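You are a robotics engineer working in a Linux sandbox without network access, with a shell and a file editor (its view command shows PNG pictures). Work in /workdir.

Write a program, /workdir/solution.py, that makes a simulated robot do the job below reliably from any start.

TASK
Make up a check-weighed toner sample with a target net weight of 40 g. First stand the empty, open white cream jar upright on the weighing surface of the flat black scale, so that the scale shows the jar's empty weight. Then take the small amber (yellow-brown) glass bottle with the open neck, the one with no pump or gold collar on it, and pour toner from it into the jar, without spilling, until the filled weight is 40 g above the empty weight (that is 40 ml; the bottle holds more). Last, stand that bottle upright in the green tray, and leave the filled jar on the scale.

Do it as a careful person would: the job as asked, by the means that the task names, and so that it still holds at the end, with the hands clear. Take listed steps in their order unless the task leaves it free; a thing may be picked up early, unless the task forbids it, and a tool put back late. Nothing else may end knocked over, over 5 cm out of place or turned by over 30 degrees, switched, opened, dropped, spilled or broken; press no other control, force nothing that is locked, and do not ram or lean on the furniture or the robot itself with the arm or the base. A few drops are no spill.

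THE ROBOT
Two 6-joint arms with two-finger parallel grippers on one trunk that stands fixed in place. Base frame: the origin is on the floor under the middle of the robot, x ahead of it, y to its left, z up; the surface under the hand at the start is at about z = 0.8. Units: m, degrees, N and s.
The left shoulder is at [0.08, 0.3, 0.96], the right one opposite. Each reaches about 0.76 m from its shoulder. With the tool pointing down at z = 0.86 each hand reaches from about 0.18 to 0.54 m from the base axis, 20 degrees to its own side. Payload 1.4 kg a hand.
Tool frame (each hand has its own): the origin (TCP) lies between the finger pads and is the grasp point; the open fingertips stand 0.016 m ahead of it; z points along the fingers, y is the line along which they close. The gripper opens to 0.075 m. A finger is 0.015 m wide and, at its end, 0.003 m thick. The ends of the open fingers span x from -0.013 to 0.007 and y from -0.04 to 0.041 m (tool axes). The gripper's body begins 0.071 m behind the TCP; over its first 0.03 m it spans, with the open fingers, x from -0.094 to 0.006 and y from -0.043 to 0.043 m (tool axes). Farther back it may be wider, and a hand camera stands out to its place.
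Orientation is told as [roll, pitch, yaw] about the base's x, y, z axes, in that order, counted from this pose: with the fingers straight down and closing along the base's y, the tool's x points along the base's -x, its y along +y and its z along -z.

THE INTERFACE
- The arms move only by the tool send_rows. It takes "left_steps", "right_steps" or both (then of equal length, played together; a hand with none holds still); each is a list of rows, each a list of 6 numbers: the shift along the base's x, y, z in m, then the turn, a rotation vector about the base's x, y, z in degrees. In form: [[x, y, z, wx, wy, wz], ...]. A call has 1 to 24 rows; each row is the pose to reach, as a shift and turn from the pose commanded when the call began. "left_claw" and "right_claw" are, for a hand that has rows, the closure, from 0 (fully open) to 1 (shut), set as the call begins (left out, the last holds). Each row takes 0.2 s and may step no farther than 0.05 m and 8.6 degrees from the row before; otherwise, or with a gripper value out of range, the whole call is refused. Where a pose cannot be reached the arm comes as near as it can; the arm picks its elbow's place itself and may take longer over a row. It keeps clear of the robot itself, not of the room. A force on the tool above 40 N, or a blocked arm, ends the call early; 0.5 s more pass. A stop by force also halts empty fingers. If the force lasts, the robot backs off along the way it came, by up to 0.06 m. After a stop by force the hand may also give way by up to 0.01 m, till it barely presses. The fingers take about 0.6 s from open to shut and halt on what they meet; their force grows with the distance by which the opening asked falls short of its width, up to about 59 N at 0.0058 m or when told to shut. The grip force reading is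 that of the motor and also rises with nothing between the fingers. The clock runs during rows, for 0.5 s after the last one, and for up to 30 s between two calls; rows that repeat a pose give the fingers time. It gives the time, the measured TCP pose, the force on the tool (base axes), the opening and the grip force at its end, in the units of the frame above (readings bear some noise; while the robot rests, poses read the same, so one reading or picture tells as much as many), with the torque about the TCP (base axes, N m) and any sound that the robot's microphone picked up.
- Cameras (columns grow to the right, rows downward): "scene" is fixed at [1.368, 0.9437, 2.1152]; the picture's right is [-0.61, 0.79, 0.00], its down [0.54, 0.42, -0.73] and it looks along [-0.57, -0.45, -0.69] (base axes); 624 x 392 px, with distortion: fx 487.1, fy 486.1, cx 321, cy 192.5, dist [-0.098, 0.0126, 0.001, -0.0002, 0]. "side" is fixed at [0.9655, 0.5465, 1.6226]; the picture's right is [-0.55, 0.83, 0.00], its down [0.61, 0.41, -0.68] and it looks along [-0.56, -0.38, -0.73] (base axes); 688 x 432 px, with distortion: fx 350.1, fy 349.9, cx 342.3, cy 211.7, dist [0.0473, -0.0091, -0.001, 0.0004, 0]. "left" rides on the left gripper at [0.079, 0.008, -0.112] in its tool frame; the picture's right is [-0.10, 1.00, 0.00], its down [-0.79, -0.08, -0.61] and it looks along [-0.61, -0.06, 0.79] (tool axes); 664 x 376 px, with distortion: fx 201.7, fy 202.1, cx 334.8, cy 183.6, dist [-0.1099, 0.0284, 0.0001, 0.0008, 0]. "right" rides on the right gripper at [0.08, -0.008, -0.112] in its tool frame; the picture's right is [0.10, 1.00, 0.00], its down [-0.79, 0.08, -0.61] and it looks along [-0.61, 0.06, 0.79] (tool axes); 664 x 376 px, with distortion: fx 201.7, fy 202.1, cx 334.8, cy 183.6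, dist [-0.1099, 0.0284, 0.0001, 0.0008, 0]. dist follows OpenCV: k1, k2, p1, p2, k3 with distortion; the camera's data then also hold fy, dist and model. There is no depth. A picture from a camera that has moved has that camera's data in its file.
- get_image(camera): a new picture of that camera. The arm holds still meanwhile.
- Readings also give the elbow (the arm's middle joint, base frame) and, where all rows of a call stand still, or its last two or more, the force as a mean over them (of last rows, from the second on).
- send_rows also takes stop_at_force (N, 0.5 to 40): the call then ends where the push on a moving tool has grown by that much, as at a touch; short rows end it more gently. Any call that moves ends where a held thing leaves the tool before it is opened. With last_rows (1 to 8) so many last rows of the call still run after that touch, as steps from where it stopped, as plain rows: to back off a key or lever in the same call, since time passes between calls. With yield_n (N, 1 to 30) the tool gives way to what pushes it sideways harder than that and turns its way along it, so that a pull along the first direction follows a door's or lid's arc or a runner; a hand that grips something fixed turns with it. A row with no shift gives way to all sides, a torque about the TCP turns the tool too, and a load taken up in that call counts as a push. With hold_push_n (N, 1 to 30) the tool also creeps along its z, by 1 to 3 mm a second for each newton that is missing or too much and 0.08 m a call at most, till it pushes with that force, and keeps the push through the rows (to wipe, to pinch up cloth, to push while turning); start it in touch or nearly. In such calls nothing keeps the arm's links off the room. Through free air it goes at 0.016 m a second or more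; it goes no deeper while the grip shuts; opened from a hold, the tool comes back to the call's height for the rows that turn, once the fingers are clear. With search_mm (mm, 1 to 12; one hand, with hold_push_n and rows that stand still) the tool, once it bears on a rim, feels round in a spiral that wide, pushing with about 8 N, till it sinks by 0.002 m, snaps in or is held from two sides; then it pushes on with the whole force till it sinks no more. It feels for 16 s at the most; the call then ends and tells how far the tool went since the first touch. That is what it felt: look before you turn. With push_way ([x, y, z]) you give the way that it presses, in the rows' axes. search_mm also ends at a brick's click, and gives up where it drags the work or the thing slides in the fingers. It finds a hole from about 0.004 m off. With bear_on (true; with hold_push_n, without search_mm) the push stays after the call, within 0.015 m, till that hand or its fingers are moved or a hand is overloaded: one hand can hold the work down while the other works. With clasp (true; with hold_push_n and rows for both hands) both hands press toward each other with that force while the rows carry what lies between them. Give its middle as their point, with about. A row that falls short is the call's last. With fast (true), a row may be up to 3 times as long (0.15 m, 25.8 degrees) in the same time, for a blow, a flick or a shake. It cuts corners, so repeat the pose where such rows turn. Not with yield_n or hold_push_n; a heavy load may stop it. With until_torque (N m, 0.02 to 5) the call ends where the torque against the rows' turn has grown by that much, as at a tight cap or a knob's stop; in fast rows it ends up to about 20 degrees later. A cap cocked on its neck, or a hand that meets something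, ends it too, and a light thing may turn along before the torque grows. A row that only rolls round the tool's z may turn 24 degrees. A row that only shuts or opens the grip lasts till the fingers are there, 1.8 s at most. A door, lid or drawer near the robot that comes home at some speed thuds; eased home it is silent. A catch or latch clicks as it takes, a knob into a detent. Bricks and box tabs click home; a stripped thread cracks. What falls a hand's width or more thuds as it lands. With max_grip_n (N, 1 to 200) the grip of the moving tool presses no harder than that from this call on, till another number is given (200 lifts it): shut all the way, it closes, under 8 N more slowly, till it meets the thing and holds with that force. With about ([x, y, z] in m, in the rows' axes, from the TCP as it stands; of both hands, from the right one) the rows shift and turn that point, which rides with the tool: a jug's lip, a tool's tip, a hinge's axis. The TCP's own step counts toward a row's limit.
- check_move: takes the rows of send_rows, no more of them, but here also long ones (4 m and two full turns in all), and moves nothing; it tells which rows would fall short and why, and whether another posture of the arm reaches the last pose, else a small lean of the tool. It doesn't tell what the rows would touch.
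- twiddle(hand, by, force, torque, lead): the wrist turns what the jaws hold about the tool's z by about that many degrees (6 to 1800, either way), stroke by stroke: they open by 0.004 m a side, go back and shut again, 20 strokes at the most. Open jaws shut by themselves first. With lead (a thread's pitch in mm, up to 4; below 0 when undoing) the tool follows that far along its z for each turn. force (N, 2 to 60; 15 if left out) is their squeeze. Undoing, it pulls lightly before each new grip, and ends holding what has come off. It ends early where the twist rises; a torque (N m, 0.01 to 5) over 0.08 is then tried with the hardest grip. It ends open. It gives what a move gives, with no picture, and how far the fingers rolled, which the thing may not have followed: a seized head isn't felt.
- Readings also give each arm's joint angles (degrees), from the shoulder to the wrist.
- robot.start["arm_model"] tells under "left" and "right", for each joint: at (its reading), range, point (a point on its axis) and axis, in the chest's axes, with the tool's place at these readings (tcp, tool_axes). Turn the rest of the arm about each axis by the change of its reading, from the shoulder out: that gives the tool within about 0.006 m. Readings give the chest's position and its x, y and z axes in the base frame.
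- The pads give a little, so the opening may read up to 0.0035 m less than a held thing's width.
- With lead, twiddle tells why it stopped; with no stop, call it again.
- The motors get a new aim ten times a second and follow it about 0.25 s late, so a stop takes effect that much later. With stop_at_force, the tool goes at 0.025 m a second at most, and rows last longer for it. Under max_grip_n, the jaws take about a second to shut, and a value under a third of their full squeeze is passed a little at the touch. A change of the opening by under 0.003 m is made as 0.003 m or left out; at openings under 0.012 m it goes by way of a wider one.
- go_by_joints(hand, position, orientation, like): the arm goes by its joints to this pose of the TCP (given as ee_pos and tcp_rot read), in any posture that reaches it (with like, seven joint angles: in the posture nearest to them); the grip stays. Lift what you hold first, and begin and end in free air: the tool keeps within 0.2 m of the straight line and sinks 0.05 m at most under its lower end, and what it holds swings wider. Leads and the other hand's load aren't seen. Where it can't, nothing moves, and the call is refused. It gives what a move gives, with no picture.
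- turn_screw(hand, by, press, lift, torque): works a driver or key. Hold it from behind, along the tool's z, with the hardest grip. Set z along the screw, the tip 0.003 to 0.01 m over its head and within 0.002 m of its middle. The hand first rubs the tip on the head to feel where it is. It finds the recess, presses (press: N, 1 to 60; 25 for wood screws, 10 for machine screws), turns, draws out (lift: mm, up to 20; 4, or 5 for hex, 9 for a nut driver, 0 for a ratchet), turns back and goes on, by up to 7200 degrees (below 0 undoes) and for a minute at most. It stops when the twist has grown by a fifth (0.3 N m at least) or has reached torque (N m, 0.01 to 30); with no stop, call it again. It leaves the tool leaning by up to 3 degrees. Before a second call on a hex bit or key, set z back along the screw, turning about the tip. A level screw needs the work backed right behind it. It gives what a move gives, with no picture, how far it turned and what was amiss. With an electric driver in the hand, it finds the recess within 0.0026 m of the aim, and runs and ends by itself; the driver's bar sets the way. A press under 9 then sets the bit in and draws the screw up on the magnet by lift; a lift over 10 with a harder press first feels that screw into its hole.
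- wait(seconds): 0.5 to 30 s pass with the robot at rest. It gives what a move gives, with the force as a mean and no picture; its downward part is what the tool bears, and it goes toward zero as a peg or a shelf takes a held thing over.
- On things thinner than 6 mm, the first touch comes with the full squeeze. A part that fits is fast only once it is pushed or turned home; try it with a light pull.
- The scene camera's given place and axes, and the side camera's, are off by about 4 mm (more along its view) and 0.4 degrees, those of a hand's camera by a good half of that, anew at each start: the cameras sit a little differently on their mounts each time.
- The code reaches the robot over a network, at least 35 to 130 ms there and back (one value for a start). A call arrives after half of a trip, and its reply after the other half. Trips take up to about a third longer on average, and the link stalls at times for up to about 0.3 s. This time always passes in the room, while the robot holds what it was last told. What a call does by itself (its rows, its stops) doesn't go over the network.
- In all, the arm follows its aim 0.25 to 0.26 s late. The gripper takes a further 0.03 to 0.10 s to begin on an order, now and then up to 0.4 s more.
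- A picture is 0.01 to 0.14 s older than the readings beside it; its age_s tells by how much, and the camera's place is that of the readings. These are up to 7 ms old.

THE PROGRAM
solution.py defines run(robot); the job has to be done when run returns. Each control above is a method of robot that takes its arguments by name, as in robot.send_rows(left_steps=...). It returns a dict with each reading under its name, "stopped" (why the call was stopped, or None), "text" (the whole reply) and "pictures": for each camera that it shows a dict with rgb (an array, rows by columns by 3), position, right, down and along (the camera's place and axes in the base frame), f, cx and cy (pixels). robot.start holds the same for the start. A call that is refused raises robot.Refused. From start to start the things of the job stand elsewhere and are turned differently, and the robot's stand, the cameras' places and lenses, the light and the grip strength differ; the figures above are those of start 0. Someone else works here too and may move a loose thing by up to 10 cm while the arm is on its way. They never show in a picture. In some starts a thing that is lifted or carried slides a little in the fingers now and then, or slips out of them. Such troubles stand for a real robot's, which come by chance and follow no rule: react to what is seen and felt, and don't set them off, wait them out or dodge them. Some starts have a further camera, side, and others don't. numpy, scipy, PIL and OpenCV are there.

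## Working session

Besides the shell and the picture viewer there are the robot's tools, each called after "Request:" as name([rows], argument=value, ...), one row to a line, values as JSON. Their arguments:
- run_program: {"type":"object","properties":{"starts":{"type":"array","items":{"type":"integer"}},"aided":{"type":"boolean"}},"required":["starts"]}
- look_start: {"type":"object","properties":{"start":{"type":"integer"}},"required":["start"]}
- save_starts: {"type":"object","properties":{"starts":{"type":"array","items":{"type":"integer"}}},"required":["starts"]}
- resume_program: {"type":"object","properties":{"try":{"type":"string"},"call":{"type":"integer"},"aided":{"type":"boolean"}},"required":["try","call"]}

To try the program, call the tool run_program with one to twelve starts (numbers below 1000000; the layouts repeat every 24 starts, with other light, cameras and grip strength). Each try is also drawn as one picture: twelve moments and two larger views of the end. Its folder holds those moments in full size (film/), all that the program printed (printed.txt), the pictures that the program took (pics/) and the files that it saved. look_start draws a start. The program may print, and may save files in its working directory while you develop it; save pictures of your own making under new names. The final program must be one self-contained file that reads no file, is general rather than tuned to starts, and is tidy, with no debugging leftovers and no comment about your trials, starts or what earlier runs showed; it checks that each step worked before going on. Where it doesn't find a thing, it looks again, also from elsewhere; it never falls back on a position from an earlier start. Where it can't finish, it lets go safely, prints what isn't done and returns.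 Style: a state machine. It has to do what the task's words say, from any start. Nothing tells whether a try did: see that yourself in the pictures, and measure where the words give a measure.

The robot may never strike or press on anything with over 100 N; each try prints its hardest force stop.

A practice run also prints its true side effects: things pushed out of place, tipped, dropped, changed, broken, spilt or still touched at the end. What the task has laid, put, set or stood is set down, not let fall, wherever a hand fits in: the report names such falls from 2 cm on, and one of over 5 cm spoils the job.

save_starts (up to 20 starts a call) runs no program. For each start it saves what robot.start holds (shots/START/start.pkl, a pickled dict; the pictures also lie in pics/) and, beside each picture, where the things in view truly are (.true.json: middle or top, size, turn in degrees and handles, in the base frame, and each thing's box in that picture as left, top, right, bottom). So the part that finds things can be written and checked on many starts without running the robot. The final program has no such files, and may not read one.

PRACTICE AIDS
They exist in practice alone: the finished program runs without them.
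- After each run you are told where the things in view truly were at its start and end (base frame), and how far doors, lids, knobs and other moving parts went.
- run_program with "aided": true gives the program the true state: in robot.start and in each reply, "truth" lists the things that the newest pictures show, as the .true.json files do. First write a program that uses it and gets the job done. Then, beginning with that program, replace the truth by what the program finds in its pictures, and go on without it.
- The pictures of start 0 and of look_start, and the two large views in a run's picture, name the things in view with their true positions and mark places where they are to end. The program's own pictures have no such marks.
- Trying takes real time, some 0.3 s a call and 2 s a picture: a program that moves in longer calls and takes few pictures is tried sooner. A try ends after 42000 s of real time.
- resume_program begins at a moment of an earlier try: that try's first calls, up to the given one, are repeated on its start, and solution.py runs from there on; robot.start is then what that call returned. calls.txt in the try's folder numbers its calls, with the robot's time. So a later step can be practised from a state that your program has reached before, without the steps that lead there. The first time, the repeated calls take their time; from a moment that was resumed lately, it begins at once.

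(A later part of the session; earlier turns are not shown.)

Request:
run_program(starts=[198,222,187,184,168,171,173,177,186,167], aided=true)

```text
start 198: the program ran to its end; ended at 471 s after 403 calls; force stops 0; side effects: none; picture: runs/028_start198/film.png
truly, at the start (base frame, m): cream jar middle [0.651, -0.236, 0.828], turned 9.0 degrees; check scale pan top [0.613, -0.043, 0.818], turned -51.0 degrees; perfume bottle middle [0.43, 0.262, 0.844], turned 20.0 degrees; green pass tray top [0.746, 0.163, 0.804], turned -135.0 degrees; check scale tare button middle [0.567, -0.152, 0.819], slid to -0.0 (shut 0.0, open 0.002); check scale middle [0.599, -0.055, 0.809], turned -51.0 degrees; wiping cloth middle [0.619, 0.338, 0.801], its own corners [[0.591, 0.444, 0.801], [0.59, 0.443, 0.803], [0.713, 0.288, 0.803], [0.716, 0.289, 0.801]], 54% lying open
truly, at the end (base frame, m): cream jar middle [0.578, -0.038, 0.846], turned 30.0 degrees; check scale pan top [0.613, -0.043, 0.818], turned -51.0 degrees; perfume bottle middle [0.728, 0.168, 0.848], turned 7.0 degrees; green pass tray top [0.746, 0.163, 0.804], turned -135.0 degrees; wiping cloth middle [0.619, 0.338, 0.801], its own corners [[0.591, 0.444, 0.801], [0.59, 0.443, 0.803], [0.713, 0.288, 0.803], [0.716, 0.289, 0.801]], 54% lying open
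truly, parts that move: check scale tare button slides from 0 (shut) to 2 (open) mm: -0 at the start, -0 to -0 on the way, -0 at the end
The empty jar weighs 40 g.
pour: the jar is not seen where it was
Done: the jar on the scale holds 40 g, and the bottle stands in the tray.

start 222: the program ran to its end; ended at 2486 s after 1364 calls; force stops 0; side effects: used bottle tipped; spilled 33 ml or g; something was spilt; picture: runs/028_start222/film.png
truly, at the start (base frame, m): cream jar middle [0.651, -0.236, 0.828], turned 9.0 degrees; check scale pan top [0.613, -0.043, 0.818], turned -51.0 degrees; perfume bottle middle [0.43, 0.262, 0.844], turned 20.0 degrees; green pass tray top [0.746, 0.163, 0.804], turned -135.0 degrees; check scale tare button middle [0.567, -0.152, 0.819], slid to -0.0 (shut 0.0, open 0.002); wiping cloth middle [0.619, 0.338, 0.801], its own corners [[0.591, 0.444, 0.801], [0.59, 0.443, 0.803], [0.713, 0.288, 0.803], [0.716, 0.289, 0.801]], 54% lying open; check scale middle [0.599, -0.055, 0.809], turned -51.0 degrees
truly, at the end (base frame, m): cream jar middle [0.582, -0.038, 0.846], turned 32.0 degrees; check scale pan top [0.613, -0.043, 0.818], turned -51.0 degrees; perfume bottle middle [0.422, 0.068, 0.821], turned -112.0 degrees; green pass tray top [0.746, 0.163, 0.804], turned -135.0 degrees; wiping cloth middle [0.619, 0.338, 0.801], its own corners [[0.591, 0.444, 0.801], [0.59, 0.443, 0.803], [0.713, 0.288, 0.803], [0.716, 0.289, 0.801]], 54% lying open
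truly, parts that move: check scale tare button slides from 0 (shut) to 2 (open) mm: -0 at the start, -0 to -0 on the way, -0 at the end
pick_jar: the jar has slid in the right hand
The empty jar weighs 40 g.
pour: the jar is not seen where it was
pass_on: the bottle slipped out of the left hand
find_things: the bottle was not found
find_things: the bottle was not found
find_things: the bottle was not found
find_things: the bottle was not found
find_things: the bottle was not found
find_things: the bottle was not found
find_things: the bottle was not found
find_things: the bottle was not found
Not done: pouring 40 g (the jar holds 0 g); standing the bottle in the tray

start 187: the program ran to its end; ended at 608 s after 504 calls; force stops 0; side effects: none; picture: runs/028_start187/film.png
truly, at the start (base frame, m): cream jar middle [0.654, -0.143, 0.828], turned 115.0 degrees; check scale pan top [0.609, 0.016, 0.818], turned -50.0 degrees; perfume bottle middle [0.422, 0.098, 0.844], turned -95.0 degrees; green pass tray top [0.792, 0.278, 0.804], turned -141.0 degrees; wiping cloth middle [0.614, 0.397, 0.801], its own corners [[0.585, 0.504, 0.801], [0.585, 0.502, 0.803], [0.709, 0.348, 0.803], [0.711, 0.349, 0.801]], 54% lying open; check scale tare button middle [0.564, -0.093, 0.819], slid to -0.0 (shut 0.0, open 0.002); check scale middle [0.595, 0.005, 0.809], turned -50.0 degrees; pass tray middle [0.792, 0.278, 0.817], turned -141.0 degrees
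truly, at the end (base frame, m): cream jar middle [0.575, 0.016, 0.846], turned 167.0 degrees; check scale pan top [0.609, 0.016, 0.818], turned -50.0 degrees; perfume bottle middle [0.735, 0.25, 0.848], turned -29.0 degrees; green pass tray top [0.792, 0.278, 0.804], turned -141.0 degrees; wiping cloth middle [0.614, 0.397, 0.801], its own corners [[0.585, 0.504, 0.801], [0.585, 0.502, 0.803], [0.709, 0.348, 0.803], [0.711, 0.349, 0.801]], 54% lying open
truly, parts that move: check scale tare button slides from 0 (shut) to 2 (open) mm: -0 at the start, -0 to -0 on the way, -0 at the end
The empty jar weighs 40 g.
pour: the jar is not seen where it was
Done: the jar on the scale holds 41 g, and the bottle stands in the tray.

start 184: the program ran to its end; ended at 720 s after 578 calls; force stops 0; side effects: none; picture: runs/028_start184/film.png
truly, at the start (base frame, m): cream jar middle [0.73, -0.216, 0.828], turned 35.0 degrees; check scale pan top [0.599, 0.043, 0.818], turned -51.0 degrees; perfume bottle middle [0.335, 0.255, 0.844], turned -137.0 degrees; green pass tray top [0.755, 0.273, 0.804], turned -136.0 degrees; wiping cloth middle [0.606, 0.424, 0.801], its own corners [[0.578, 0.531, 0.801], [0.577, 0.53, 0.803], [0.7, 0.375, 0.803], [0.703, 0.375, 0.801]], 54% lying open; check scale tare button middle [0.554, -0.065, 0.819], slid to -0.0 (shut 0.0, open 0.002); check scale middle [0.586, 0.032, 0.809], turned -51.0 degrees; pass tray middle [0.755, 0.273, 0.817], turned -136.0 degrees
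truly, at the end (base frame, m): cream jar middle [0.567, 0.043, 0.846], turned 77.0 degrees; check scale pan top [0.599, 0.043, 0.818], turned -51.0 degrees; perfume bottle middle [0.723, 0.264, 0.848], turned -59.0 degrees; green pass tray top [0.755, 0.273, 0.804], turned -136.0 degrees; wiping cloth middle [0.606, 0.424, 0.801], its own corners [[0.578, 0.531, 0.801], [0.577, 0.53, 0.803], [0.7, 0.375, 0.803], [0.703, 0.375, 0.801]], 54% lying open
truly, parts that move: check scale tare button slides from 0 (shut) to 2 (open) mm: -0 at the start, -0 to -0 on the way, -0 at the end
The empty jar weighs 40 g.
pour: the jar is not seen where it was
find_things: the jar was not found
find_things: the jar was not found
find_things: the jar was not found
Done: the jar on the scale holds 41 g, and the bottle stands in the tray.

start 168: the program ran to its end; ended at 435 s after 368 calls; force stops 0; side effects: none; picture: runs/028_start168/film.png
truly, at the start (base frame, m): cream jar middle [0.33, -0.179, 0.828], turned -165.0 degrees; check scale pan top [0.43, 0.145, 0.818], turned -95.0 degrees; perfume bottle middle [0.366, 0.388, 0.844], turned 100.0 degrees; green pass tray top [0.731, 0.15, 0.804], turned 70.0 degrees; check scale middle [0.412, 0.146, 0.809], turned -95.0 degrees; perfume bottle middle [0.559, -0.31, 0.848], turned 67.0 degrees; perfume bottle middle [0.547, -0.429, 0.848], turned 47.0 degrees; check scale tare button middle [0.321, 0.1, 0.819], slid to -0.0 (shut 0.0, open 0.002); bottle tray middle [0.593, -0.373, 0.817], turned -95.0 degrees; bottle collar middle [0.578, -0.166, 0.892], turned -125.0 degrees; crimped bottle middle [0.578, -0.166, 0.851], turned -125.0 degrees; perfume bottle middle [0.639, -0.317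, 0.848], turned 172.0 degrees; perfume bottle middle [0.627, -0.437, 0.848], turned 110.0 degrees; collar tray middle [0.619, -0.104, 0.817], turned -95.0 degrees; jar lid middle [0.523, -0.577, 0.851], turned 55.0 degrees; cream jar middle [0.523, -0.577, 0.828], turned 55.0 degrees
truly, at the end (base frame, m): cream jar middle [0.44, 0.169, 0.846], turned -165.0 degrees; check scale pan top [0.43, 0.145, 0.818], turned -95.0 degrees; perfume bottle middle [0.719, 0.153, 0.848], turned 48.0 degrees; green pass tray top [0.731, 0.15, 0.804], turned 70.0 degrees; jar lid middle [0.523, -0.577, 0.851], turned 55.0 degrees; cream jar middle [0.523, -0.577, 0.828], turned 55.0 degrees; perfume bottle middle [0.547, -0.429, 0.848], turned 47.0 degrees; perfume bottle middle [0.559, -0.31, 0.848], turned 67.0 degrees; perfume bottle middle [0.627, -0.437, 0.848], turned 110.0 degrees; bottle tray middle [0.593, -0.373, 0.817], turned -95.0 degrees; cream jar middle [0.602, -0.701, 0.828], turned -47.0 degrees; check scale middle [0.412, 0.146, 0.809], turned -95.0 degrees; perfume bottle middle [0.639, -0.317, 0.848], turned 172.0 degrees
truly, parts that move: check scale tare button slides from 0 (shut) to 2 (open) mm: -0 at the start, -0 to -0 on the way, -0 at the end
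pick_jar: the jar is not seen where it was
pick_jar: the jar is not seen where it was
pick_jar: the jar is not seen where it was
The empty jar weighs 40 g.
Done: the jar on the scale holds 41 g, and the bottle stands in the tray.

start 171: the program ran to its end; ended at 372 s after 302 calls; force stops 0; side effects: none; picture: runs/028_start171/film.png
truly, at the start (base frame, m): cream jar middle [0.373, -0.13, 0.828], turned 21.0 degrees; check scale pan top [0.501, 0.095, 0.818], turned -92.0 degrees; perfume bottle middle [0.424, 0.402, 0.844], turned -110.0 degrees; green pass tray top [0.764, 0.112, 0.804], turned 6.0 degrees; check scale middle [0.483, 0.095, 0.809], turned -92.0 degrees; check scale tare button middle [0.395, 0.043, 0.819], slid to -0.0 (shut 0.0, open 0.002); perfume bottle middle [0.659, -0.351, 0.848], turned 71.0 degrees; bottle collar middle [0.669, -0.206, 0.892], turned -121.0 degrees; crimped bottle middle [0.669, -0.206, 0.851], turned -121.0 degrees; perfume bottle middle [0.655, -0.471, 0.848], turned 51.0 degrees; bottle tray middle [0.697, -0.412, 0.817], turned -92.0 degrees; perfume bottle middle [0.739, -0.353, 0.848], turned 176.0 degrees; collar tray middle [0.706, -0.142, 0.817], turned -92.0 degrees; bottle collar middle [0.673, -0.076, 0.892], turned -174.0 degrees; crimped bottle middle [0.673, -0.076, 0.851], turned -174.0 degrees; wiping cloth middle [0.757, 0.377, 0.801], its own corners [[0.805, 0.476, 0.801], [0.804, 0.475, 0.803], [0.795, 0.278, 0.803], [0.797, 0.276, 0.801]], 54% lying open
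truly, at the end (base frame, m): cream jar middle [0.469, 0.129, 0.846], turned 53.0 degrees; check scale pan top [0.501, 0.095, 0.818], turned -92.0 degrees; perfume bottle middle [0.717, 0.139, 0.848], turned -178.0 degrees; green pass tray top [0.764, 0.112, 0.804], turned 6.0 degrees; jar lid middle [0.641, -0.62, 0.851], turned 59.0 degrees; perfume bottle middle [0.655, -0.471, 0.848], turned 51.0 degrees; cream jar middle [0.641, -0.62, 0.828], turned 59.0 degrees; perfume bottle middle [0.659, -0.351, 0.848], turned 71.0 degrees
truly, parts that move: check scale tare button slides from 0 (shut) to 2 (open) mm: -0 at the start, -0 to -0 on the way, -0 at the end
The empty jar weighs 40 g.
pour: the jar is not seen where it was
Done: the jar on the scale holds 40 g, and the bottle stands in the tray.

start 173: the program ran to its end; ended at 472 s after 418 calls; force stops 0; side effects: none; picture: runs/028_start173/film.png
truly, at the start (base frame, m): cream jar middle [0.401, -0.446, 0.828], turned -69.0 degrees; check scale pan top [0.468, -0.102, 0.818], turned -96.0 degrees; perfume bottle middle [0.522, 0.146, 0.844], turned 141.0 degrees; green pass tray top [0.75, -0.083, 0.804], turned -152.0 degrees; check scale tare button middle [0.358, -0.146, 0.819], slid to -0.0 (shut 0.0, open 0.002); check scale middle [0.45, -0.1, 0.809], turned -96.0 degrees; bottle collar middle [0.627, -0.284, 0.892], turned -178.0 degrees; crimped bottle middle [0.627, -0.284, 0.851], turned -178.0 degrees; bottle collar middle [0.614, -0.413, 0.892], turned -125.0 degrees; crimped bottle middle [0.614, -0.413, 0.851], turned -125.0 degrees; collar tray middle [0.655, -0.352, 0.817], turned -96.0 degrees; bottle collar middle [0.69, -0.356, 0.892],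 turned -20.0 degrees; crimped bottle middle [0.69, -0.356, 0.851], turned -20.0 degrees; perfume bottle middle [0.594, -0.557, 0.848], turned 67.0 degrees; wiping cloth middle [0.742, 0.162, 0.801], its own corners [[0.798, 0.257, 0.801], [0.797, 0.257, 0.803], [0.774, 0.06, 0.803], [0.776, 0.059, 0.801]], 54% lying open; perfume bottle middle [0.674, -0.565, 0.848], turned 172.0 degrees
truly, at the end (base frame, m): cream jar middle [0.52, -0.08, 0.846], turned 9.0 degrees; check scale pan top [0.468, -0.102, 0.818], turned -96.0 degrees; perfume bottle middle [0.697, -0.078, 0.848], turned 147.0 degrees; green pass tray top [0.75, -0.083, 0.804], turned -152.0 degrees; perfume bottle middle [0.594, -0.557, 0.848], turned 67.0 degrees; bottle collar middle [0.614, -0.413, 0.892], turned -125.0 degrees; perfume bottle middle [0.582, -0.677, 0.848], turned 47.0 degrees; crimped bottle middle [0.614, -0.413, 0.851], turned -125.0 degrees; bottle tray middle [0.628, -0.621, 0.817], turned -96.0 degrees; perfume bottle middle [0.674, -0.565, 0.848], turned 172.0 degrees; jar lid middle [0.557, -0.825, 0.851], turned 55.0 degrees; bottle collar middle [0.627, -0.284, 0.892], turned -178.0 degrees; perfume bottle middle [0.662, -0.685, 0.848], turned 110.0 degrees; check scale tare button middle [0.358, -0.146, 0.819], slid to -0.0 (shut 0.0, open 0.002); cream jar middle [0.557, -0.825, 0.828], turned 55.0 degrees
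truly, parts that move: check scale tare button slides from 0 (shut) to 2 (open) mm: -0 at the start, -0 to -0 on the way, -0 at the end
pick_jar: the jar is not seen where it was
place_jar: the jar has slid in the right hand
The empty jar weighs 40 g.
pick_bottle: the bottle slipped out of the right hand
pour: the jar is not seen where it was
Done: the jar on the scale holds 40 g, and the bottle stands in the tray.

start 177: the program ran to its end; ended at 333 s after 280 calls; force stops 0; side effects: none; picture: runs/028_start177/film.png
truly, at the start (base frame, m): cream jar middle [0.304, -0.116, 0.828], turned -54.0 degrees; check scale pan top [0.425, 0.036, 0.818], turned -96.0 degrees; perfume bottle middle [0.39, 0.358, 0.844], turned -148.0 degrees; green pass tray top [0.694, 0.045, 0.804], turned -105.0 degrees; bottle collar middle [0.573, -0.274, 0.892], turned -125.0 degrees; crimped bottle middle [0.573, -0.274, 0.851], turned -125.0 degrees; perfume bottle middle [0.554, -0.418, 0.848], turned 67.0 degrees; bottle collar middle [0.585, -0.145, 0.892], turned -177.0 degrees; collar tray middle [0.614, -0.213, 0.817], turned -96.0 degrees; crimped bottle middle [0.585, -0.145, 0.851], turned -177.0 degrees; bottle collar middle [0.649, -0.216, 0.892], turned -19.0 degrees; crimped bottle middle [0.649, -0.216, 0.851], turned -19.0 degrees; perfume bottle middle [0.634, -0.426, 0.848], turned 172.0 degrees; check scale middle [0.407, 0.038, 0.809], turned -96.0 degrees; bottle tray middle [0.588, -0.482, 0.817], turned -96.0 degrees; perfume bottle middle [0.542, -0.538, 0.848], turned 47.0 degrees
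truly, at the end (base frame, m): cream jar middle [0.432, 0.064, 0.846], turned -24.0 degrees; check scale pan top [0.425, 0.036, 0.818], turned -96.0 degrees; perfume bottle middle [0.684, 0.059, 0.848], turned -142.0 degrees; green pass tray top [0.694, 0.045, 0.804], turned -105.0 degrees; perfume bottle middle [0.542, -0.538, 0.848], turned 47.0 degrees; jar lid middle [0.518, -0.686, 0.851], turned 55.0 degrees; perfume bottle middle [0.554, -0.418, 0.848], turned 67.0 degrees; cream jar middle [0.518, -0.686, 0.828], turned 55.0 degrees; bottle tray middle [0.588, -0.482, 0.817], turned -96.0 degrees; perfume bottle middle [0.622, -0.545, 0.848], turned 110.0 degrees; bottle collar middle [0.573, -0.274, 0.892], turned -125.0 degrees; perfume bottle middle [0.634, -0.426, 0.848], turned 172.0 degrees; crimped bottle middle [0.573, -0.274, 0.851], turned -125.0 degrees
truly, parts that move: check scale tare button slides from 0 (shut) to 2 (open) mm: -0 at the start, -0 to -0 on the way, -0 at the end
The empty jar weighs 40 g.
Done: the jar on the scale holds 40 g, and the bottle stands in the tray.

start 186: the program ran to its end; ended at 387 s after 312 calls; force stops 0; side effects: none; picture: runs/028_start186/film.png
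truly, at the start (base frame, m): cream jar middle [0.322, -0.141, 0.828], turned -158.0 degrees; check scale pan top [0.424, 0.045, 0.818], turned -92.0 degrees; perfume bottle middle [0.386, 0.181, 0.844], turned 149.0 degrees; green pass tray top [0.707, 0.065, 0.804], turned -9.0 degrees; bottle collar middle [0.589, -0.257, 0.892], turned -122.0 degrees; crimped bottle middle [0.589, -0.257, 0.851], turned -122.0 degrees; perfume bottle middle [0.578, -0.402, 0.848], turned 70.0 degrees; bottle collar middle [0.594, -0.127, 0.892], turned -174.0 degrees; collar tray middle [0.626, -0.193, 0.817], turned -92.0 degrees; crimped bottle middle [0.594, -0.127, 0.851], turned -174.0 degrees; check scale middle [0.406, 0.046, 0.809], turned -92.0 degrees; bottle tray middle [0.615, -0.463, 0.817], turned -92.0 degrees; bottle collar middle [0.661, -0.195, 0.892], turned -16.0 degrees; perfume bottle middle [0.658, -0.405, 0.848], turned 175.0 degrees; perfume bottle middle [0.573, -0.521, 0.848], turned 51.0 degrees; crimped bottle middle [0.661, -0.195, 0.851], turned -16.0 degrees
truly, at the end (base frame, m): cream jar middle [0.445, 0.003, 0.846], turned -135.0 degrees; check scale pan top [0.424, 0.045, 0.818], turned -92.0 degrees; perfume bottle middle [0.695, 0.067, 0.848], turned 172.0 degrees; green pass tray top [0.707, 0.065, 0.804], turned -9.0 degrees; perfume bottle middle [0.573, -0.521, 0.848], turned 51.0 degrees; jar lid middle [0.557, -0.671, 0.851], turned 58.0 degrees; perfume bottle middle [0.578, -0.402, 0.848], turned 70.0 degrees; cream jar middle [0.557, -0.671, 0.828], turned 58.0 degrees; bottle tray middle [0.615, -0.463, 0.817], turned -92.0 degrees; perfume bottle middle [0.653, -0.525, 0.848], turned 114.0 degrees; bottle collar middle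 [0.589, -0.257, 0.892], turned -122.0 degrees; perfume bottle middle [0.658, -0.405, 0.848], turned 175.0 degrees; crimped bottle middle [0.589, -0.257, 0.851], turned -122.0 degrees
truly, parts that move: check scale tare button slides from 0 (shut) to 2 (open) mm: -0 at the start, -0 to -0 on the way, -0 at the end
The empty jar weighs 40 g.
pour: the jar is not seen where it was
Done: the jar on the scale holds 40 g, and the bottle stands in the tray.

start 167: the program ran to its end; ended at 402 s after 331 calls; force stops 0; side effects: none; picture: runs/028_start167/film.png
truly, at the start (base frame, m): cream jar middle [0.419, -0.219, 0.828], turned -30.0 degrees; check scale pan top [0.457, 0.139, 0.818], turned -86.0 degrees; perfume bottle middle [0.511, 0.385, 0.844], turned -113.0 degrees; green pass tray top [0.75, 0.207, 0.804], turned 93.0 degrees; check scale middle [0.439, 0.138, 0.809], turned -86.0 degrees; check scale tare button middle [0.357, 0.077, 0.819], slid to -0.0 (shut 0.0, open 0.002); perfume bottle middle [0.658, -0.288, 0.848], turned 76.0 degrees; perfume bottle middle [0.666, -0.408, 0.848], turned 57.0 degrees; bottle collar middle [0.653, -0.143, 0.892], turned -116.0 degrees; crimped bottle middle [0.653, -0.143, 0.851], turned -116.0 degrees; bottle tray middle [0.702, -0.346, 0.817], turned -86.0 degrees; wiping cloth middle [0.684, 0.445, 0.801], its own corners [[0.723, 0.548, 0.801], [0.721, 0.548, 0.803], [0.732, 0.35, 0.803], [0.734, 0.349, 0.801]], 54% lying open; perfume bottle middle [0.738, -0.283, 0.848], turned -179.0 degrees; perfume bottle middle [0.746, -0.403, 0.848], turned 120.0 degrees; collar tray middle [0.684, -0.076, 0.817], turned -86.0 degrees; pass tray middle [0.75, 0.207, 0.817], turned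 93.0 degrees
truly, at the end (base frame, m): cream jar middle [0.486, 0.169, 0.846], turned 2.0 degrees; check scale pan top [0.457, 0.139, 0.818], turned -86.0 degrees; perfume bottle middle [0.738, 0.224, 0.848], turned -158.0 degrees; green pass tray top [0.75, 0.207, 0.804], turned 93.0 degrees; jar lid middle [0.666, -0.558, 0.851], turned 65.0 degrees; cream jar middle [0.666, -0.558, 0.828], turned 65.0 degrees; perfume bottle middle [0.666, -0.408, 0.848], turned 57.0 degrees; wiping cloth middle [0.684, 0.445, 0.801], its own corners [[0.723, 0.548, 0.801], [0.721, 0.548, 0.803], [0.732, 0.35, 0.803], [0.734, 0.349, 0.801]], 54% lying open; check scale middle [0.439, 0.138, 0.809], turned -86.0 degrees
truly, parts that move: check scale tare button slides from 0 (shut) to 2 (open) mm: -0 at the start, -0 to -0 on the way, -0 at the end
The empty jar weighs 40 g.
pick_bottle: the bottle is not seen where it was
pour: the jar is not seen where it was
Done: the jar on the scale holds 41 g, and the bottle stands in the tray.
```

```bash
cd /workdir; ls; ls runs | tail -15; cat dev/lg; wc -l src/*
```

```text
dev
pics
runs
shots
solution.py
src
start0
view
026_start164
026_start165
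026_start166
026_start174
027_start150
028_start167
028_start168
028_start171
028_start173
028_start177
028_start184
028_start186
028_start187
028_start198
028_start222
#!/bin/bash
# lg RUN [from-regex] [lines]
grep -v -E '^   [lr] t=.*gap=[0-9.]* *$|    read|  sight|  error|plan view|plan rise' /workdir/runs/$1/log.txt | sed -n "/${2:-.}/,\$p" | head -${3:-200} | cut -c1-170
  155 src/10_geometry.py
  199 src/20_camera.py
  225 src/30_things.py
   68 src/35_display.py
  267 src/40_arm.py
  233 src/50_planning.py
  166 src/60_finding.py
  296 src/70_bench.py
  335 src/80_job.py
 1944 total
```

```bash
cd /workdir; cat src/80_job.py
```

```text
# ----------------------------------------------------------------------------
# The job, as a state machine
# ----------------------------------------------------------------------------

NET_WEIGHT, TOLERANCE = 40.0, 1.3
GRAMS_PER_DEGREE = 2.0
BRINK_TILT, LEVEL_TILT = 71.0, 91.0
SIGHTINGS = 6
TRIES = 10


class Job:
    """Each state does one step, checks it, and returns the next state. A step that has not
    worked raises Trouble, which leads to `recover` or, in the end, to `give_up`."""

    def __init__(self, robot):
        self.bench = Bench(robot)
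        self.arms, self.things = self.bench.arms, self.bench.things
        self.set_down = set()
        self.empty_weight = None
        self.net_weight, self.deepest_tilt = 0.0, 0.0
        self.poured = False

    def run(self):
        state, visits = self.clear_view, collections.Counter()
        while state:
            log('STATE', state.__name__, self.bench.reading['t'])  #DEV
            visits[state] += 1
            if visits[state] > (3 * TRIES if state == self.recover else TRIES):
                state = self.give_up
            try:
                state = state()
            except (Trouble, self.bench.robot.Refused) as trouble:
                print(f"{state.__name__}: {trouble}")
                log('TROUBLE', trouble)  #DEV
                state = self.recover

    def stands_on(self, kind, base):
        """Whether a vessel has been set down on a base, not just fallen there, and is still on it."""
        known = kind in self.things and base in self.things
        return kind in self.set_down and known and self.things[base].carries(self.things[kind])

    def next_step(self):
        if any(arm.holds_badly for arm in self.arms):
            return self.put_aside
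        if Scale not in self.things:
            return self.find_scale
        if any(len(arm.sightings) < SIGHTINGS for arm in self.arms):
            return self.calibrate
        if self.bench.missing:
            return self.find_things
        if self.bench.holder(Jar):
            return self.place_jar
        if not self.stands_on(Jar, Scale):
            return self.put_aside if self.bench.holder(Bottle) else self.pick_jar
        if self.empty_weight is None:
            return self.weigh_empty
        if self.bench.holder(Bottle):
            return self.place_bottle if self.poured else self.pour
        if not (self.poured and self.stands_on(Bottle, Tray)):
            return self.pick_bottle
        return self.check_result

    # Getting to know the bench

    def clear_view(self):
        for arm in self.arms:
            arm.let_go()
            self.bench.park(arm)
        return self.find_scale

    def find_scale(self):
        self.bench.find(Scale)
        return self.next_step()

    def calibrate(self):
        """Each arm learns its own errors from unlike views of the scale."""
        scale = self.things[Scale]
        for arm in self.arms:
            def sameness(joints):
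                return sum(np.exp(-(length(joints - seen[0]) / 60.0) ** 2) for seen in arm.sightings)

            self.bench.park(self.bench.other(arm))
            arm.forget()
            for _ in self.bench.views([arm], scale.foot, 0.25, 75.0, 2 * SIGHTINGS, sameness):
                arm.sight(self.bench.look(arm), scale)
                if len(arm.sightings) >= SIGHTINGS:
                    break
            if len(arm.sightings) < SIGHTINGS or arm.misfit > 40.0:
                arm.forget()
                self.bench.lose(Scale)
        self.things[Scale] = scale.slid(*np.mean([arm.error[15:] for arm in self.arms], 0))
        for arm in self.arms:
            arm.anchor(self.things[Scale])
        self.bench.park(*self.arms)
        self.bench.align_fixed_cameras()
        return self.next_step()

    def find_things(self):
        for kind in self.bench.missing:
            self.bench.find(kind)
        self.bench.map_clutter()
        return self.next_step()

    # The jar

    def pick_jar(self):
        def cost(choice):
            arm, lean = choice
            room = self.bench.room(arm, Jar, [])
            put = plan_put(arm, room, ideal_grip(Jar, lean), *self.things[Scale].spots())
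            return plan_pick(arm, room, self.things[Jar], lean).cost + min(put.cost, 8.0) + abs(lean - 30) / 80

        arm, lean = min(itertools.product(self.arms, (15.0, 30.0, 40.0, 50.0, 56.0)), key=cost)
        return self.pick(arm, Jar, lean)

    def place_jar(self):
        return self.place(Jar, Scale)

    def pick(self, arm, kind, lean):
        self.set_down.discard(kind)
        self.bench.pick(arm, kind, lean)
        return self.next_step()

    def place(self, kind, base):
        arm = self.bench.holder(kind)
        self.bench.park(self.bench.other(arm))
        plan = plan_put(arm, self.bench.room(arm), arm.grip, *self.things[base].spots())
        if plan.cost == np.inf:
            return self.pass_on
        plan.needed_for('put')  #DEV
        self.bench.move(arm, plan.joints[0])
        self.bench.confirm(base)
        self.bench.put(arm, plan)
        self.set_down.add(kind)
        self.bench.track(kind, arm)
        return self.next_step()

    def weigh_jar(self):
        """Reads the display from close by, with both hands off the jar."""
        for reader in self.bench.views(self.arms, self.things[Scale].display.foot, 0.17, 70.0, 6):
            weight = self.bench.weigh([reader], 5)
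            if weight is not None:
                return weight if weight > 5.0 else self.bench.lose(Jar)
        self.bench.lose(Scale)

    def weigh_empty(self):
        self.empty_weight = self.weigh_jar()
        print(f"The empty jar weighs {self.empty_weight:.0f} g.")
        return self.next_step()

    # The bottle

    def pick_bottle(self):
        bottle, jar, display = self.things[Bottle], self.things[Jar], self.things[Scale].display

        def cost(choice):
            arm, lean = choice
            room, grip = self.bench.room(arm, Bottle, []), ideal_grip(Bottle, lean)
            pour = 0.0 if self.poured else plan_pour(arm, room, grip, jar, display, bottle.foot).cost
            put = plan_put(arm, room, grip, *self.things[Tray].spots()).cost
            return plan_pick(arm, room, bottle, lean).cost + min(pour, 12.0) + min(put, 4.0)

        arm, lean = min(itertools.product(self.arms, (56.0, 50.0, 44.0, 60.0)), key=cost)
        return self.pick(arm, Bottle, lean)

    def pour(self):
        arm, jar, scale = self.bench.holder(Bottle), self.things[Jar], self.things[Scale]
        helper = self.bench.other(arm)
        self.bench.park(helper)
        plan = plan_pour(arm, self.bench.room(arm), arm.grip, jar, scale.display, arm.held.foot)
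        if plan.cost == np.inf:
            return self.pass_on if length(jar.foot - scale.spots()[0]) < 0.02 else self.redo_jar
        plan.needed_for(f'pour {np.array(plan.way)}')  #DEV
        self.hold_beside_jar(arm, plan)
        self.bench.move(arm, plan.joints[0])
        self.bench.confirm(Scale)
        arm.sight(self.bench.look(arm), scale)
        with arm.trying(plan):
            self.watch(helper, plan)
            pouring = Pouring(arm, self.things[Jar], plan.way)
            try:
                self.dose(pouring, [helper, arm])
            finally:
                if arm.grip:
                    pouring.end()
        self.note_weight(self.bench.weigh([helper, arm], 3))
        self.poured = self.net_weight > NET_WEIGHT - TOLERANCE
        if self.poured:
            self.bench.park(helper)
            self.hold_beside_jar(arm, plan)
        return self.next_step()

    def watch(self, helper, pour):
        """Brings the free hand to where it reads the display, and makes sure that the jar has not moved."""
        jar, display, pourer = self.things[Jar], self.things[Scale].display.foot, self.bench.room(helper).spheres

        def drawbacks(joints):
            position, R = helper.chain.pose(joints)
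            camera = position + R @ helper.mount[0]
            coarseness = length(camera - display) / np.maximum(unit(camera - display)[:, 2], 0.1)
            unseen = [hidden(point, camera, pourer) | ~helper.would_show(point, position, R, None)
                      for point in jar.at(jar.SPHERES[::3, :3])]
            return 1.5 * np.mean(unseen, 0) + 4.0 * np.maximum(coarseness - 0.42, 0.0)

        for _ in self.bench.views([helper], display, 0.18, 70.0, 4, drawbacks, pour.joints):
            log('  lacks H', round(length(helper.camera[0] - display), 2), round(unit(helper.camera[0] - display)[2], 2), *[round(p.shows(jar.outline(p.position).points).mean(), 2) for p in map(self.bench.look, (helper,))])  #DEV
            if self.bench.read([helper]) is not None:
                break
        if length(self.bench.track(Jar, helper, pour.arm) - jar.foot) < 0.008:
            self.things[Jar] = jar

    def hold_beside_jar(self, arm, pour):
        """The open bottle goes to the jar and from it upright, and is tilted only there."""
        plan = plan_beside(arm, self.bench.room(arm), self.things[Jar], pour.joints[0])
        if plan.cost < np.inf:
            plan.needed_for('beside')  #DEV
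            self.bench.move(arm, plan.joints[0])
            self.bench.check_hold(arm)

    def note_weight(self, weight):
        if weight is None:
            raise Trouble("the display could not be read")
        if weight < self.empty_weight - 5.0:
            self.bench.lose(Jar)
        self.net_weight = weight - self.empty_weight

    def dose(self, pouring, readers):
        """Tilts further in steps that give no more than is still missing. Toner creeps back
        along a neck that is not yet level, so from the brink of pouring it gets there in one go."""
        self.note_weight(self.bench.weigh(readers, 2))
        while self.net_weight < NET_WEIGHT - 0.6:
            if pouring.tilt >= (POUR_TILTS[-1] + 6.0 if self.net_weight > 2.0 else LEVEL_TILT):
                raise Trouble("no more toner comes")
            self.bench.check_hold(pouring.arm)
            step = (NET_WEIGHT - self.net_weight) / GRAMS_PER_DEGREE
            stop = BRINK_TILT if pouring.tilt < BRINK_TILT else LEVEL_TILT
            least = 3.0 if pouring.tilt < self.deepest_tilt - 8.0 else np.clip(0.8 * step, 0.6, 3.0)
            tilt = max(min(pouring.tilt + step, stop), pouring.tilt + least)
            likely = self.empty_weight + self.net_weight + (tilt - pouring.tilt) * GRAMS_PER_DEGREE
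            pouring.tilt_to(tilt)
            self.deepest_tilt = max(self.deepest_tilt, tilt)
            weight = self.bench.weigh(readers, 2 if tilt <= BRINK_TILT else 3)
            while (weight is None or weight > likely + 8.0) and pouring.lift_off_rim():
                log('  TOUCH', weight)  #DEV
                weight = self.bench.weigh(readers, 3)
            self.note_weight(weight)
            log('  POUR', round(pouring.tilt, 1), round(float(pouring.arm.held.tilt), 1), round(self.net_weight, 1), self.bench.reading['t'], ((pouring.arm.held.at([.008, 0, .088]) - pouring.jar.foot - .056 * UP) @ turn(2, pouring.way[0]) * 1e3).round())  #DEV

    def place_bottle(self):
        return self.place(Bottle, Tray)

    # Detours

    def pass_on(self):
        """Stands what is held near the bench's middle, to be taken anew by either hand."""
        self.bench.put_aside(self.bench.holder(Vessel), BENCH_MIDDLE)
        return self.next_step()

    def redo_jar(self):
        """The jar is on the scale but out of reach for pouring: it is stood on its spot anew."""
        self.set_down.discard(Jar)
        return self.put_aside

    def put_aside(self):
        """Stands what is held on the nearest free spot."""
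        arm = self.bench.holder(Vessel)
        self.bench.put_aside(arm, arm.held.foot)
        return self.next_step()

    def recover(self):
        for arm in self.bench.free_arms:
            arm.let_go()
        for arm in self.arms:
            self.bench.rise_clear(arm)
        self.bench.park(*self.bench.free_arms)
        return self.next_step()

    # The end

    def check_result(self):
        self.net_weight = self.weigh_jar() - self.empty_weight
        self.poured = self.net_weight > NET_WEIGHT - 2 * TOLERANCE
        if not self.poured:
            return self.next_step()
        self.bench.park(*self.arms)
        verdict = "Done" if self.net_weight < NET_WEIGHT + 2 * TOLERANCE else "Not on target"
        print(f"{verdict}: the jar on the scale holds {self.net_weight:.0f} g, and the bottle stands in the tray.")

    def give_up(self):
        for arm in self.arms * 3:
            with contextlib.suppress(Trouble, self.bench.robot.Refused):
                if arm.grip:
                    self.bench.put_aside(arm, self.bench.last_seen[type(arm.grip)])
                arm.let_go()
                self.bench.park(arm)
        steps = {"standing the jar on the scale": self.stands_on(Jar, Scale),
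                 f"pouring {NET_WEIGHT:.0f} g (the jar holds {self.net_weight:.0f} g)": self.poured,
                 "standing the bottle in the tray": self.stands_on(Bottle, Tray)}
        print("Not done: " + ("; ".join(step for step, done in steps.items() if not done) or "the final check"))


class Pouring:
    """The bottle tilting about its lip, over the jar."""

    def __init__(self, arm, jar, way):
        self.arm, self.jar, self.way = arm, jar, way
        self.tilt, self.rise = POUR_TILTS[0], 0.0

    def postures(self, tilts, rise):
        joints, slack = self.arm.chain.solve(*pouring_pose(self.arm.grip, self.jar, self.way, tilts, rise))
        if slack[0] < 0.2:
            raise Trouble("the bottle cannot be tilted that far")
        return joints[slack >= 0.2]

    def tilt_to(self, tilt):
        lead = self.arm.lead + self.arm.miss * [0.9, 0.9, 0.9, 0.0, 0.0, 0.0]
        pace = 1.1 if tilt - self.tilt > 14.0 else 0.4
        self.arm.follow(self.postures(np.linspace(self.tilt, tilt, 3)[1:], self.rise), pace, lead)
        self.tilt = tilt

    def lift_off_rim(self):
        """Raises the bottle a little, as it seems to rest on the jar; False once it is too high for that."""
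        if self.rise > 0.01:
            return False
        self.rise += 0.004
        self.arm.follow(self.postures(np.array([self.tilt]), self.rise), 0.5)
        return True

    def end(self):
        self.arm.follow(self.postures(np.linspace(self.tilt, POUR_TILTS[0], 7), np.linspace(self.rise, 0.0, 7)), 0.8)


def run(robot):
    Job(robot).run()
```

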